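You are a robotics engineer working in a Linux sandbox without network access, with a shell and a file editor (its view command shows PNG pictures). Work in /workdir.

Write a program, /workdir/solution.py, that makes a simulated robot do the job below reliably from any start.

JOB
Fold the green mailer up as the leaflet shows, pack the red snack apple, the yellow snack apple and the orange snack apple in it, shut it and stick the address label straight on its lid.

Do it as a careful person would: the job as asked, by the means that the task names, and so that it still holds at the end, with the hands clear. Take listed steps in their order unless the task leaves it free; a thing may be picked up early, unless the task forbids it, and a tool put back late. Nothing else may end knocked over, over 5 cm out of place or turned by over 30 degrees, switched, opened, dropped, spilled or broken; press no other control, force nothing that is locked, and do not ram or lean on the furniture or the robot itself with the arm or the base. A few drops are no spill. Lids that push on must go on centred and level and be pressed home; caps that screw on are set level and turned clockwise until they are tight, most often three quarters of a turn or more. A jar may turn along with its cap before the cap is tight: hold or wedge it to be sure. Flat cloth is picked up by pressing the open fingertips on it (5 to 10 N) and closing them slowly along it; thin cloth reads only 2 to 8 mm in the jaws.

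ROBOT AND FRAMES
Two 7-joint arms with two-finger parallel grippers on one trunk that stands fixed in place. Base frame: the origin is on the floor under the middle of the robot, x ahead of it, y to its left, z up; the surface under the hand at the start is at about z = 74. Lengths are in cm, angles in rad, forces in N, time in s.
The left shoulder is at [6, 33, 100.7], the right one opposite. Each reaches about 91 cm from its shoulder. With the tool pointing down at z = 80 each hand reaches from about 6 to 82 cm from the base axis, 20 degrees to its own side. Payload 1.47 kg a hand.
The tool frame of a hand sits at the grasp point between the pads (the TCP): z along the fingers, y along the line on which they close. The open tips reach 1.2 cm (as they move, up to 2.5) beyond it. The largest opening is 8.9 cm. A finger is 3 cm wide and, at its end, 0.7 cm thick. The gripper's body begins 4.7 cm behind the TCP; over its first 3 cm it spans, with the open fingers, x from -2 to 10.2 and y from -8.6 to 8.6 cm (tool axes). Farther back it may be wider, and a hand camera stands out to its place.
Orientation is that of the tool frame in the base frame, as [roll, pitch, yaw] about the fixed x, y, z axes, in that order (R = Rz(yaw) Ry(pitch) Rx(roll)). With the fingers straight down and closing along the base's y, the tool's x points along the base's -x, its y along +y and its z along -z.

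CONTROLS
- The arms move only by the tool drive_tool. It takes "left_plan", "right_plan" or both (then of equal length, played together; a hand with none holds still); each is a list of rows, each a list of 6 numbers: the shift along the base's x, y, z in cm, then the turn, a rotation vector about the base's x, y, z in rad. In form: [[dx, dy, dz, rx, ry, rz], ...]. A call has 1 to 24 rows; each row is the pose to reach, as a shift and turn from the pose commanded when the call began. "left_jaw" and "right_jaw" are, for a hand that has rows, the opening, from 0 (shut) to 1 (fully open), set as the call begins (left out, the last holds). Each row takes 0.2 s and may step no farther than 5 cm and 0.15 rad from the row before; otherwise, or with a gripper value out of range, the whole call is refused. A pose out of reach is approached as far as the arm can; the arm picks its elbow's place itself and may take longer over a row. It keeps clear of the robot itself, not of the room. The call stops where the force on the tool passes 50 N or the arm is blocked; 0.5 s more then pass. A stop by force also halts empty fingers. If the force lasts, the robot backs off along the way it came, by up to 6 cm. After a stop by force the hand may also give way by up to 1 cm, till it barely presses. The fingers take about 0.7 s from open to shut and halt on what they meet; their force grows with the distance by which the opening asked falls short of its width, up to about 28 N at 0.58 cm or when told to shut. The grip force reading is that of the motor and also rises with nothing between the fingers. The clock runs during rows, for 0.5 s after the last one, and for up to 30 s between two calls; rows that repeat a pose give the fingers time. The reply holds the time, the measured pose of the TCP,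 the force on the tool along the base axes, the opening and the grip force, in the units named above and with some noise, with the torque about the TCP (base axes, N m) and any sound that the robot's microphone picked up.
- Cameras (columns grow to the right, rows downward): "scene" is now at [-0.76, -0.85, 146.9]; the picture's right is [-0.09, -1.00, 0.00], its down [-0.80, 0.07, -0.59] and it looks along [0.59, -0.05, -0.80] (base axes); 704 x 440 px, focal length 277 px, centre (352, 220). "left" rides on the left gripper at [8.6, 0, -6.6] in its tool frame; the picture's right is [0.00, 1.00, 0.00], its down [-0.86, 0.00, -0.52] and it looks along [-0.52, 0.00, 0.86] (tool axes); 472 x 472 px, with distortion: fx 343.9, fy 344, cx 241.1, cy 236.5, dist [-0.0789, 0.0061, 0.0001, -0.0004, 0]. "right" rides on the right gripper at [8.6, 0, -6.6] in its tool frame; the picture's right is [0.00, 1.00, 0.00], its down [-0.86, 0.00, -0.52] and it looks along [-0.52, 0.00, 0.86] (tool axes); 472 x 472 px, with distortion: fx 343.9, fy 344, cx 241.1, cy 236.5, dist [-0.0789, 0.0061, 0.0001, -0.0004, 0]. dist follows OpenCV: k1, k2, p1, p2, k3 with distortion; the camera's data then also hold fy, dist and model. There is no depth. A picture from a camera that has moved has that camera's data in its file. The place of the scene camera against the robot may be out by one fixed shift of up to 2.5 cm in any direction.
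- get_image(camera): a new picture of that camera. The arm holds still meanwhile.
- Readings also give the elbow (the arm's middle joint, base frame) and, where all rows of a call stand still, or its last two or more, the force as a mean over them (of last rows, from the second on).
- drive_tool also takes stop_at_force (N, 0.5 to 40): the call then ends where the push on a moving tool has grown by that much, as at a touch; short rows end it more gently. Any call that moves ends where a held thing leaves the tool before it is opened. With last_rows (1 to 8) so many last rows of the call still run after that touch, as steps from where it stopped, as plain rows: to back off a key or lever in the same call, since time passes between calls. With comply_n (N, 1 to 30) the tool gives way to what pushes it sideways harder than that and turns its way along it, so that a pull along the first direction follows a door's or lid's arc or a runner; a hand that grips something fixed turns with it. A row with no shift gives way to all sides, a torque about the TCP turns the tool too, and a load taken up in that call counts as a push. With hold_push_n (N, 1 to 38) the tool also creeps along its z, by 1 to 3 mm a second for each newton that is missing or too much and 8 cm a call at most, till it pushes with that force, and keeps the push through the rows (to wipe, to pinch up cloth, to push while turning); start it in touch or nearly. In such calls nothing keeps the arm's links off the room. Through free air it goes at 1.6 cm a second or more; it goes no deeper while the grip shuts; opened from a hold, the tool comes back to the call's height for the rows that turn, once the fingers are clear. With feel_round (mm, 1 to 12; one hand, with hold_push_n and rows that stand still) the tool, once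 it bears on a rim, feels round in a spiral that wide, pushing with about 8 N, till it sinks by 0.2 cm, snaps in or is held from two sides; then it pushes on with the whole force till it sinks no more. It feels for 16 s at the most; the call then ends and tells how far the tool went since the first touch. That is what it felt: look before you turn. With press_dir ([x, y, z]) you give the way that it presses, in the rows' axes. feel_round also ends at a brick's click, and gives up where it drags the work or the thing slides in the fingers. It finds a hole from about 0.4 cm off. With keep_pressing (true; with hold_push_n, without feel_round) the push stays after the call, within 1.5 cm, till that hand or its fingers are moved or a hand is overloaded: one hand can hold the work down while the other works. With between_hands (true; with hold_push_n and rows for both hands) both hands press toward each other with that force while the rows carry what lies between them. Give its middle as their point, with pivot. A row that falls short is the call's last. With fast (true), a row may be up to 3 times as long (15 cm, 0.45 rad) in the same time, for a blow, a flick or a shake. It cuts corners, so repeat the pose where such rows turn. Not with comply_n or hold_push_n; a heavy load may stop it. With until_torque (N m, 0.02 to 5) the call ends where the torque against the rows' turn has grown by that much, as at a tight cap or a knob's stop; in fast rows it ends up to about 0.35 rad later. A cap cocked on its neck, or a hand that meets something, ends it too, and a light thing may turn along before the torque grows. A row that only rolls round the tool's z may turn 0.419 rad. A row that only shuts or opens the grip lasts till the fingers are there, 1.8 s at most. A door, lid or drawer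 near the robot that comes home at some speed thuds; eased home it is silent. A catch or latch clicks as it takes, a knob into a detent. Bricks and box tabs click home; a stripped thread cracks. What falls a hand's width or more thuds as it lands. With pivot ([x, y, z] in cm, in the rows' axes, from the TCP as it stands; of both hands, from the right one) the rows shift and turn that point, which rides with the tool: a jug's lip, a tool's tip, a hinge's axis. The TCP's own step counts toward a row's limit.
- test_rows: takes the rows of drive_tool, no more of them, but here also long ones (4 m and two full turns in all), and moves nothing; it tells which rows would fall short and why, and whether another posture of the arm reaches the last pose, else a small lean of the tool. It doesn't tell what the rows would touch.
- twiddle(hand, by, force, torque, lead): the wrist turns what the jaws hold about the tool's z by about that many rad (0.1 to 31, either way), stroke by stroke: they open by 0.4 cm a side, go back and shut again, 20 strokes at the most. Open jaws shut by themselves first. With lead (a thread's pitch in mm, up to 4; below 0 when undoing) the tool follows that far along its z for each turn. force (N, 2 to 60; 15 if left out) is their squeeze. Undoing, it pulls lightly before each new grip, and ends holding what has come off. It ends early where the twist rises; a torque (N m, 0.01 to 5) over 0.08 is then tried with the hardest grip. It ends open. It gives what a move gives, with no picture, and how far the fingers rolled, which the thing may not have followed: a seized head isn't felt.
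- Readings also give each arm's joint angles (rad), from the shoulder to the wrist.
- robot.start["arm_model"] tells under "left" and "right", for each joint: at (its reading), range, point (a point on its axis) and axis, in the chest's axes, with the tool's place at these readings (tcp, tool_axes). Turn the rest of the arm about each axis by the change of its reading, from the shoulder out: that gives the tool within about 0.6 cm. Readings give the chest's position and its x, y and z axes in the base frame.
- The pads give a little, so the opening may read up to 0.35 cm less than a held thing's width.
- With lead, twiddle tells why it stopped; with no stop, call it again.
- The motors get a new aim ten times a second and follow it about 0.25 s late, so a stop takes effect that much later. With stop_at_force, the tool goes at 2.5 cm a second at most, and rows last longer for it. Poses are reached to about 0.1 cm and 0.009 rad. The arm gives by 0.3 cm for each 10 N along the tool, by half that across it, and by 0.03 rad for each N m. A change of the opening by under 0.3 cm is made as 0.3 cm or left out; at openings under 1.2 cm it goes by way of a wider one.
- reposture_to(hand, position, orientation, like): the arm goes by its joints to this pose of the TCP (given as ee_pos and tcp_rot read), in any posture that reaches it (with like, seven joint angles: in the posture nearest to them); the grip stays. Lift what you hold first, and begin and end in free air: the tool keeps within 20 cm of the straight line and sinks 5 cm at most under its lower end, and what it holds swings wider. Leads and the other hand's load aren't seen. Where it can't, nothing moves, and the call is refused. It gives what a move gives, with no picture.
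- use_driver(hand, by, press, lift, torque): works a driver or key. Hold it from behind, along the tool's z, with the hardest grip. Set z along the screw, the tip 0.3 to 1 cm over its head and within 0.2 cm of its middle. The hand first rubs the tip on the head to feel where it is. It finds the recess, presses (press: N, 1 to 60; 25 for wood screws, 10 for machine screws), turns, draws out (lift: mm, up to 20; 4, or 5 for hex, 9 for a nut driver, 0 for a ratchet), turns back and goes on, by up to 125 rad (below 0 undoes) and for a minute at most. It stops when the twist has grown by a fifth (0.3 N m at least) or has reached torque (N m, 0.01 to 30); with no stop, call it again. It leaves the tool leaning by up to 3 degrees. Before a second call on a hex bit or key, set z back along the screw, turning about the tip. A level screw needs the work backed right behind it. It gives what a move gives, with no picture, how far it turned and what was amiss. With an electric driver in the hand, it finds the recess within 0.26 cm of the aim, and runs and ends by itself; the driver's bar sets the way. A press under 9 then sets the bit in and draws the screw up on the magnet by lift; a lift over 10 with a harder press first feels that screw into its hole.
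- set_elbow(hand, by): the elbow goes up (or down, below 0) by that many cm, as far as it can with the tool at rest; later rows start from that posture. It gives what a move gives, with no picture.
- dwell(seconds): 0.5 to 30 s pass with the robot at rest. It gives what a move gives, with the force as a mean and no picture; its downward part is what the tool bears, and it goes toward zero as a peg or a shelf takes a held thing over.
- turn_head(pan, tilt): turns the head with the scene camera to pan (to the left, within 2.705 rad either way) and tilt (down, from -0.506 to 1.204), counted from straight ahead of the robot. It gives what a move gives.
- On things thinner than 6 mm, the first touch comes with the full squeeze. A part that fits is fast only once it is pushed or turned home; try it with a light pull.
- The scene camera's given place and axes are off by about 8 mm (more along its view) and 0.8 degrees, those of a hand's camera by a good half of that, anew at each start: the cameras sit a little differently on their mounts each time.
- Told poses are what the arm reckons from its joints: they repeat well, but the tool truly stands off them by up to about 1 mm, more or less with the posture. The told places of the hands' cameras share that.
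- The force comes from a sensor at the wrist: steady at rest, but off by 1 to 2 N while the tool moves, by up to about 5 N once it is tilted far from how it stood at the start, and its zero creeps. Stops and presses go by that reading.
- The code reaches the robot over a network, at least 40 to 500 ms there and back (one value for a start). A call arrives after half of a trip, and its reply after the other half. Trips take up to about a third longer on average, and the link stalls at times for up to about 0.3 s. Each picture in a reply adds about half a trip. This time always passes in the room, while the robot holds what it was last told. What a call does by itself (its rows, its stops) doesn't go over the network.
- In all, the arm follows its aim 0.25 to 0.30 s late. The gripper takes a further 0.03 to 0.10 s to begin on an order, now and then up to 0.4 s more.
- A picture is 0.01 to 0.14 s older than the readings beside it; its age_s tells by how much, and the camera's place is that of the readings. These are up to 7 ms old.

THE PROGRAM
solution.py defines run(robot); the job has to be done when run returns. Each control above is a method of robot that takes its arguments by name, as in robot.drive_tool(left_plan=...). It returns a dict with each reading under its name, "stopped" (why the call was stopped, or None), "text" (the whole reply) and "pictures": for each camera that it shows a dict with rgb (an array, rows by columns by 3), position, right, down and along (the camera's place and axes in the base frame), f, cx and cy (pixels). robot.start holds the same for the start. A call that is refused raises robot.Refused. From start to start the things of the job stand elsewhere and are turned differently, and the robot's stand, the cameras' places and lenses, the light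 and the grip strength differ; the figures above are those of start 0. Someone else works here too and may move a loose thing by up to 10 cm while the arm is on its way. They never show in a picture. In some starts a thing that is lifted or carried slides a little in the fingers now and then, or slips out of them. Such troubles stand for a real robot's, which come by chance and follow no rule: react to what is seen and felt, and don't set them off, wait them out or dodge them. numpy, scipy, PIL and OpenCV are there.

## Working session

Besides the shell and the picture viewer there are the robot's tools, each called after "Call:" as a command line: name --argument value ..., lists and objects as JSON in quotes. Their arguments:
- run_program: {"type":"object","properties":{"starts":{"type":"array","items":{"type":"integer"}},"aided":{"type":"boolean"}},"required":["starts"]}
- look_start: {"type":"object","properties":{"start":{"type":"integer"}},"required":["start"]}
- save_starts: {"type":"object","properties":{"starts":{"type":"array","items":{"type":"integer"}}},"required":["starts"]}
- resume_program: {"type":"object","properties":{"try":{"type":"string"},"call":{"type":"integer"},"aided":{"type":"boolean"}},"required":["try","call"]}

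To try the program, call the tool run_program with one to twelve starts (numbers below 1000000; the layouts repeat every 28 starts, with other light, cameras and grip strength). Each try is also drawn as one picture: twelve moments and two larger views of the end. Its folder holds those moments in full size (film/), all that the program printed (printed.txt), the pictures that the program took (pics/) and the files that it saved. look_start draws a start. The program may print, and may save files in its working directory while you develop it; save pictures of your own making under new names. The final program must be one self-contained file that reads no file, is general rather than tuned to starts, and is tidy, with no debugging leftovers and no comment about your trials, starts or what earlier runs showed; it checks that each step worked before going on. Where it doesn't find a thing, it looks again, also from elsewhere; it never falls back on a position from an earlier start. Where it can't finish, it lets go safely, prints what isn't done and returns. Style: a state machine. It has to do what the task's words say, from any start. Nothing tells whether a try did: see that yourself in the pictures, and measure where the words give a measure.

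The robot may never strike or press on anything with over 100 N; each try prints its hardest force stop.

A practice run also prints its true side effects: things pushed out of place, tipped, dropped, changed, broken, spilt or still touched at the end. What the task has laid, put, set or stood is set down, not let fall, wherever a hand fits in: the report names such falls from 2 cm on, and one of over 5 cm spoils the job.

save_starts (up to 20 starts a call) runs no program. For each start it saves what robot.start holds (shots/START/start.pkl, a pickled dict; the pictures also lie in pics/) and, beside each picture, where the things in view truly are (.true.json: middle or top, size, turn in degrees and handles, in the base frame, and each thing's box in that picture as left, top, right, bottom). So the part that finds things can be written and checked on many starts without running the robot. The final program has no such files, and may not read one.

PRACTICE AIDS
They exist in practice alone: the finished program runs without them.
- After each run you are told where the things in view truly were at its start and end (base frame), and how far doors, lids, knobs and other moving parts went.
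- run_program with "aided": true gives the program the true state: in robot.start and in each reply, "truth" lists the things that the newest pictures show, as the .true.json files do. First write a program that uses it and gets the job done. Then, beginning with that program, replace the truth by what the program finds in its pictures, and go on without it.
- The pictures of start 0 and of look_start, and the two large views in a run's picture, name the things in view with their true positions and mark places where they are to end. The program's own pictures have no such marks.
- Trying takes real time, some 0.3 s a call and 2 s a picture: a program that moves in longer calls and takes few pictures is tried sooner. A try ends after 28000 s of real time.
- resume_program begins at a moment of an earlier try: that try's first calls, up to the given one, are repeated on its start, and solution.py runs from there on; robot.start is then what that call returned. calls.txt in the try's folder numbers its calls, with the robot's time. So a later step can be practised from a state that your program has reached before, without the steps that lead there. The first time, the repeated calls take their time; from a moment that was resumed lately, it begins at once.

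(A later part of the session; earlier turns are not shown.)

```bash
cd /workdir; wc -l src/*
```

```text
   420 src/a_core.py
   452 src/b_sight.py
   528 src/c_moves.py
   376 src/d_plan.py
   591 src/e_job.py
  2367 total
```

```bash
cd /workdir; cat src/a_core.py
```

```text
"""Folds the mailer, packs the three apples, shuts the lid and sticks the label on it."""
import collections
import contextlib
import functools
import heapq
import itertools
import math
import re

import cv2
import numpy as np
from scipy.optimize import least_squares
from scipy.spatial import cKDTree
from scipy.spatial.transform import Rotation

X, Y, UP = np.eye(3)
OPEN = 8.89
TABLE = 74.0


class Trouble(Exception):
    """A step did not go as planned. It may name an earlier step to go back to."""

    def __init__(self, what, back_to=None):
        super().__init__(what)
        self.back_to = back_to


# ---------------------------------------------------------------- geometry

def vec(*values):
    return np.array(values, float)


def sin(degrees):
    return math.sin(math.radians(degrees))


def cos(degrees):
    return math.cos(math.radians(degrees))


def signed(degrees):
    return (degrees + 180) % 360 - 180


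def norm(v):
    return float(np.linalg.norm(v))


def unit(v):
    return np.asarray(v, float) / norm(v)


def leading(checks):
    return sum(1 for _ in itertools.takewhile(bool, checks))


def spin(rotvec):
    return Rotation.from_rotvec(rotvec).as_matrix()


def rot(axis, degrees):
    return spin(unit(axis) * math.radians(degrees))


def turn_between(first, second):
    return Rotation.from_matrix(second @ first.T).as_rotvec()


def axes(fingers, camera):
    """Tool axes from the direction of the fingers and the side that the camera is on."""
    z = unit(fingers)
    x = unit(np.asarray(camera, float) - z * (z @ camera))
    return np.column_stack([x, np.cross(z, x), z])


def tip_reach(gap):
    """How far the fingertips stand out beyond the TCP at an opening."""
    return math.sqrt(5.5 ** 2 - (gap / 2 - 0.9) ** 2) - 2.99


class Pose:
    """Place and axes of a tool in the base frame."""

    def __init__(self, p, R):
        self.p, self.R = np.asarray(p, float), R

    def __add__(self, shift):
        return Pose(self.p + shift, self.R)

    def back(self, distance):
        return self + -distance * self.R[:, 2]

    def near(self, other, distance, radians):
        return norm(self.p - other.p) < distance and norm(turn_between(self.R, other.R)) < radians

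    def turned(self, centre, R):
        return Pose(centre + R @ (self.p - centre), R @ self.R)

    def carried(self, start, end):
        """This pose, taken along as another one goes from start to end."""
        return self.turned(start.p, end.R @ start.R.T) + (end.p - start.p)

    def steps_to(self, goal, step, turn):
        rotvec = turn_between(self.R, goal.R)
        n = max(1, math.ceil(max(norm(goal.p - self.p) / step, norm(rotvec) / turn) - 1e-6))
        return [Pose(self.p + (goal.p - self.p) * i / n, spin(rotvec * i / n) @ self.R)
                for i in range(1, n + 1)]


ORIGIN = Pose(np.zeros(3), np.eye(3))


class Frame:
    """A level frame; mirrored (side -1), it lets one set of moves serve both sides."""

    def __init__(self, x, y, yaw, side=1, z=TABLE):
        self.x, self.y, self.yaw = x, y, yaw
        self.origin = vec(x, y, z)
        self.R = rot(UP, yaw) * vec(side, 1, 1)

    def side(self, side):
        return Frame(self.x, self.y, self.yaw, side)

    def near(self, other, distance, degrees):
        return norm(self.origin - other.origin) < distance and abs(signed(self.yaw - other.yaw)) < degrees

    def point(self, *local):
        return self.origin + self.R @ vec(*local)

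    def along(self, *local):
        return self.R @ vec(*local)

    def local(self, point):
        return (np.asarray(point) - self.origin) @ self.R

    def tip(self, point, fingers, camera, gap=0.0, pad=None):
        """The pose with the fingertips, or the tip on the side named by pad, at a point."""
        R = axes(self.along(*fingers), self.along(*camera))
        p = self.point(*point) - R[:, 2] * tip_reach(gap)
        if pad is not None:
            p -= R[:, 1] * np.sign(R[:, 1] @ self.along(*pad)) * gap / 2
        return Pose(p, R)

    def touch(self, point, normal, fingers, camera):
        """The pose with the leading corner of the shut fingertips at a point of a face."""
        R = axes(fingers, camera)
        lead = R[:, :2] @ (vec(1.45, 0.7) * np.clip(8 * normal @ R[:, :2], -1, 1))
        return self.tip(vec(*point) + lead, fingers, camera)


# ---------------------------------------------------------------- the arms

@functools.lru_cache
def hand_shape(gap):
    """Points on the fingers, the camera and the wrist, in the tool frame."""
    reach, half = tip_reach(gap), gap / 2
    finger = [(half + 0.7, reach), (half + 1, reach - 2.5), (half + 2.2, reach - 4.3), (half + 3.7, reach - 5.8),
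              (max(half + 4.1, 5.5), -7), (max(half + 2.5, 5.5), -9)]
    points = [(x, side * y, z) for x in (-1.6, 1.6) for side in (-1, 1) for y, z in finger]
    points += itertools.product((6.5, 10.2), (-2.3, 2.3), (-4.7, -7.4, -10))
    points += [(4.6 * cos(a), 4.6 * sin(a), z) for a in range(0, 360, 45) for z in range(-30, -9, 4)]
    return np.array(points)


def hand_points(pose, gap):
    return hand_shape(round(gap, 1)) @ pose.R.T + pose.p


class Kinematics:
    """Forward and inverse kinematics of one arm."""

    def __init__(self, model, chest):
        self.at = np.array(model['at'])
        self.limits = np.array(model['range'])
        self.points = np.array(model['point']) + chest
        self.axes = np.array([unit(a) for a in model['axis']])
        self.tool = Pose(np.array(model['tcp']) + chest, np.array(model['tool_axes']).T)

    def chain(self, q):
        R, shift, points, joint_axes = np.eye(3), np.zeros(3), [], []
        for point, axis, turn in zip(self.points, self.axes, spin(self.axes * (q - self.at)[:, None])):
            points.append(R @ point + shift)
            joint_axes.append(R @ axis)
            shift = shift + R @ (point - turn @ point)
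            R = R @ turn
        return Pose(R @ self.tool.p + shift, R @ self.tool.R), np.array(points), np.array(joint_axes)

    def refine(self, goal, q, rounds):
        """Damped steps toward the goal that also bring the elbow upright."""
        for left in range(rounds, -1, -1):
            now, points, joint_axes = self.chain(q)
            error = np.r_[(goal.p - now.p) / 30, turn_between(now.R, goal.R)]
            if left == 0:
                return q, norm(error)
            J = np.r_[np.cross(joint_axes, now.p - points).T / 30, joint_axes.T]
            inverse = J.T @ np.linalg.inv(J @ J.T + 1e-3 * np.eye(6))
            upright = -0.4 * q[2] * np.eye(7)[2] * (left > 3)
            dq = inverse @ error + upright - inverse @ (J @ upright)
            q = q + dq / max(1, np.abs(dq).max() / 0.4)
            q[:6] = np.clip(q[:6], self.limits[:6, 0] + 0.03, self.limits[:6, 1] - 0.03)

    def posture(self, goal):
        """Joint angles at the goal with the elbow up and the wrist bent down, or None."""
        reach = goal.p - self.points[0]
        heading = math.atan2(reach[1], reach[0]) * self.axes[0][2]
        for roll in (0.0, 1.2, -1.2, 2.4, -2.4):
            q = vec(heading, 0.2, 0, 1.5, roll, 1.1, 0)
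            twist = self.chain(q)[0].R.T @ goal.R
            q[6] = -math.atan2(twist[1, 0] - twist[0, 1], twist[0, 0] + twist[1, 1]) * np.sign(
                -self.axes[6] @ self.tool.R[:, 2])
            q, error = self.refine(goal, q, 22)
            if error < 5e-3 and q[5] > 0:
                q[6] = (q[6] + math.pi) % (2 * math.pi) - math.pi
                return q
        return None

    def passes(self, way, spare=0.13):
        """How many of these poses the arm gets through, with that much room left in its joints."""
        q = self.posture(way[0])
        if q is None:
            return 0
        for count, (start, end) in enumerate(zip(way[:1] + way, way)):
            for pose in start.steps_to(end, 6, 0.25):
                q, error = self.refine(pose, q, 4)
                if error > 0.01 or q[3] < 0.72 or min(3.08 - q[3], q[5] - 0.02, *(3.05 - np.abs(q[[4, 6]]))) < spare:
                    return count
        return len(way)

    def follows(self, way, spare=0.13):
        return self.passes(way, spare) == len(way)


class Arm:
    """One arm: its readings, and the rows that take it somewhere."""

    def __init__(self, bot, name, model, chest):
        self.bot, self.name = bot, name
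        self.side = 1 if name == 'right' else -1
        self.kinematics = Kinematics(model, chest)
        self.shoulder = self.kinematics.points[0]
        self.aim, self.jaw = self.pose, OPEN

    def reading(self, key):
        return np.array(self.bot.reply[f'{self.name}_{key}'], float)

    @property
    def pose(self):
        return Pose(self.reading('ee_pos'), Rotation.from_euler('xyz', self.reading('tcp_rot')).as_matrix())

    @property
    def force(self):
        return self.reading('wrist_force')

    @property
    def gap(self):
        return float(self.reading('finger_gap'))

    @property
    def tip(self):
        return self.pose.back(-tip_reach(self.gap)).p

    @property
    def twisted(self):
        """Whether the shoulder has turned over, which sends the elbow far to one side on a long reach."""
        return abs(self.reading('joint angles')[2]) > 1.7

    @property
    def links(self):
        """Points along the arm, from its shoulder to its fingers."""
        joints = np.r_[self.kinematics.chain(self.reading('joint angles'))[1], [self.pose.back(5).p]]
        return np.concatenate([np.linspace(start, end, 8) for start, end in zip(joints, joints[1:])])

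    def line(self, *way, step=3.0, turn=0.14):
        """Rows straight through the given poses."""
        rows = [self.aim]
        for pose in way:
            rows += rows[-1].steps_to(pose, step, turn)
        return rows[1:]

    def route(self, goal, *via):
        """Rows through free air: the TCP passes the via points while the joints turn evenly."""
        first, last = self.reading('joint angles'), self.kinematics.posture(goal)
        if last is None:
            raise Trouble(f'the {self.name} arm cannot reach {goal.p.round()}')
        last[6] = np.clip(last[6], -3.0, 3.0)
        points = np.array([self.aim.p, *via, goal.p])
        run = np.r_[0, np.cumsum(np.linalg.norm(np.diff(points, axis=0), axis=1))]
        shares = np.linspace(0, 1, 61)
        turns = [self.kinematics.chain(first + s * (last - first))[0].R for s in shares]
        off_first, off_last = turn_between(turns[0], self.aim.R), turn_between(turns[-1], goal.R)
        dense = [Pose([np.interp(s * run[-1], run, points[:, i]) for i in range(3)],
                      spin((1 - s) * off_first + s * off_last) @ R) for s, R in zip(shares, turns)]
        cost = np.r_[0, np.cumsum([max(norm(b.p - a.p) / 4.8, norm(turn_between(a.R, b.R)) / 0.146) + 1e-9
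                                   for a, b in zip(dense, dense[1:])])]
        rows = []
        for place in np.interp(np.linspace(0, cost[-1], math.ceil(cost[-1]) + 1)[1:], cost, np.arange(61)):
            i = min(int(place), 59)
            a, b, share = dense[i], dense[i + 1], place - i
            rows.append(Pose(a.p + share * (b.p - a.p), spin(share * turn_between(a.R, b.R)) @ a.R))
        return rows

    def free_route(self, goal, *via, gap=None):
        """The route to a goal, or a detour where that would brush against something."""
        def room(poses):
            return self.bot.clearance(self, np.concatenate(
                [hand_points(pose, max(self.gap, gap or 0)) for pose in poses]))

        start, end = self.aim.p, goal.p
        outward = -self.side * Y
        shifts = [size * unit(way) for size in (6, 12, 18) for way in (UP, outward, -X, UP + outward, outward - X, X)]
        detours = [via] + [detour for shift in shifts
                           for detour in ([(start + end) / 2 + shift], [start + shift, end + shift])]
        enough, routes = min(2.5, room([self.aim, goal]) - 0.3), []
        for detour in detours:
            rows = self.route(goal, *detour)
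            strain = leading(not self.kinematics.follows(rows[1:-1] or rows, spare) for spare in (0.13, 0.02))
            routes.append((min(room(rows), enough) - 20 * strain, rows))
            if routes[-1][0] >= enough:
                break
        return max(routes, key=lambda route: route[0])[1]

    def move(self, *way, gap=None, step=3.0, turn=0.14, **options):
        return self.bot.play({self: self.line(*way, step=step, turn=turn)}, {self: gap}, **options)

    def travel(self, goal, *via, gap=None):
        self.bot.travel({self: self.free_route(goal, *via, gap=gap)}, gap)

    def swing_to(self, goal):
        """Goes to a pose by the joints, and so brings the elbow upright."""
        self.bot.reply = self.bot.ask('reposture_to', hand=self.name, position=goal.p.tolist(),
                                      orientation=Rotation.from_matrix(goal.R).as_euler('xyz').tolist(),
                                      like=self.kinematics.posture(goal).tolist())
        for arm in self.bot.arms:
            arm.aim = arm.pose

    def raise_elbow(self, by=8):
        """Brings an elbow that has wandered to the side upright again."""
        _, lift, roll = self.reading('joint angles')[:3]
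        if abs(math.sin(lift) * math.sin(roll)) > 0.2:
            self.bot.reply = self.bot.ask('set_elbow', hand=self.name, by=by)
            self.aim = self.pose

    def grip(self, gap):
        return self.bot.play({self: [self.aim]}, {self: gap})

    def press(self, pose, force):
        """Sets the fingertips down at a pose and bears on them with that force."""
        self.move(pose + 0.5 * UP)
        idle = self.force[2]
        self.move(pose + -0.2 * UP, step=0.25)
        self.bear(idle + force)

    def bear(self, force):
        """Goes down or up a little till the upward force on the tool reads about so much."""
        for _ in range(5):
            miss = force - self.force[2]
            if abs(miss) < 2.5:
                return
            self.move(self.aim + -UP * np.clip(miss / 32, -0.3, 0.3))


class Bot:
    """Both arms, played together."""

    def __init__(self, robot, clearance):
        self.robot, self.reply, self.clearance, self.clicks = robot, robot.start, clearance, 0
        chest = np.array(robot.start['chest position'])
        self.left, self.right = self.arms = [
            Arm(self, name, robot.start['arm_model'][name], chest) for name in ('left', 'right')]

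    def other(self, arm):
        return self.left if arm is self.right else self.right

    def ask(self, control, **arguments):
        """Uses a control, and listens for the clicks of the mailer's tabs."""
        reply = getattr(self.robot, control)(**arguments)
        self.clicks += reply['text'].partition('heard:')[2].split('\n')[0].count('click')
        return reply

    def play(self, plans, gaps=None, **options):
        """Runs the rows, and tells whether a touch that was asked for ended them. Any other stop is trouble,
        unless card has only sprung out of open jaws, or an arm that touches nothing has lagged at its goal."""
        count = max(map(len, plans.values()))
        plans = {arm: (plan + plan[-1:] * count)[:count] for arm, plan in plans.items()}
        call = dict(options)
        for arm, plan in plans.items():
            call[f'{arm.name}_plan'] = [np.r_[pose.p - arm.aim.p, turn_between(arm.aim.R, pose.R)].tolist()
                                        for pose in plan[:24]]
            if gaps and gaps.get(arm) is not None:
                arm.jaw = gaps[arm]
                call[f'{arm.name}_jaw'] = min(1.0, arm.jaw / OPEN)
        self.reply = self.ask('drive_tool', **call)
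        stopped, done = self.reply['stopped'] or '', min(count, 24)
        short = [arm.name for arm, plan in plans.items() if not arm.pose.near(plan[done - 1], 2.0, 0.1)]
        for arm in self.arms if stopped else plans:
            arm.aim = arm.pose if stopped or short else plans[arm][done - 1]
        named = [arm for arm in self.arms if f'{arm.name} hand' in stopped] or plans
        sprung = 'left the tool' in stopped and all(arm.jaw > 1 for arm in named)
        lagged = 'blocked' in stopped and not short and all(norm(arm.force) < 8 for arm in named)
        if sprung and (row := re.search(r'row (\d+)', stopped)):
            done = min(int(row[1]), done)
            return self.play({arm: arm.line(plan[done - 1]) + plan[done:] for arm, plan in plans.items()},
                             gaps, **options)
        if stopped and 'stop_at_force' in options and not re.search('limit|blocked|left the tool', stopped):
            return True
        if short or stopped and not (sprung or lagged):
            raise Trouble(stopped or f'the {short[0]} arm fell short')
        return done < count and self.play(
            {arm: arm.line(plan[done], step=4.9, turn=0.149) + plan[done + 1:] for arm, plan in plans.items()},
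            **options)

    def travel(self, plans, gap=None):
        """Runs rows through free air, and there makes up for what stops have shifted the arms' aims."""
        self.play(plans, dict.fromkeys(plans, gap))
        if any(norm(arm.pose.p - arm.aim.p) > 0.15 for arm in plans):
            self.reply = self.ask('dwell', seconds=0.5)
            for arm in plans:
                arm.aim = arm.pose
```

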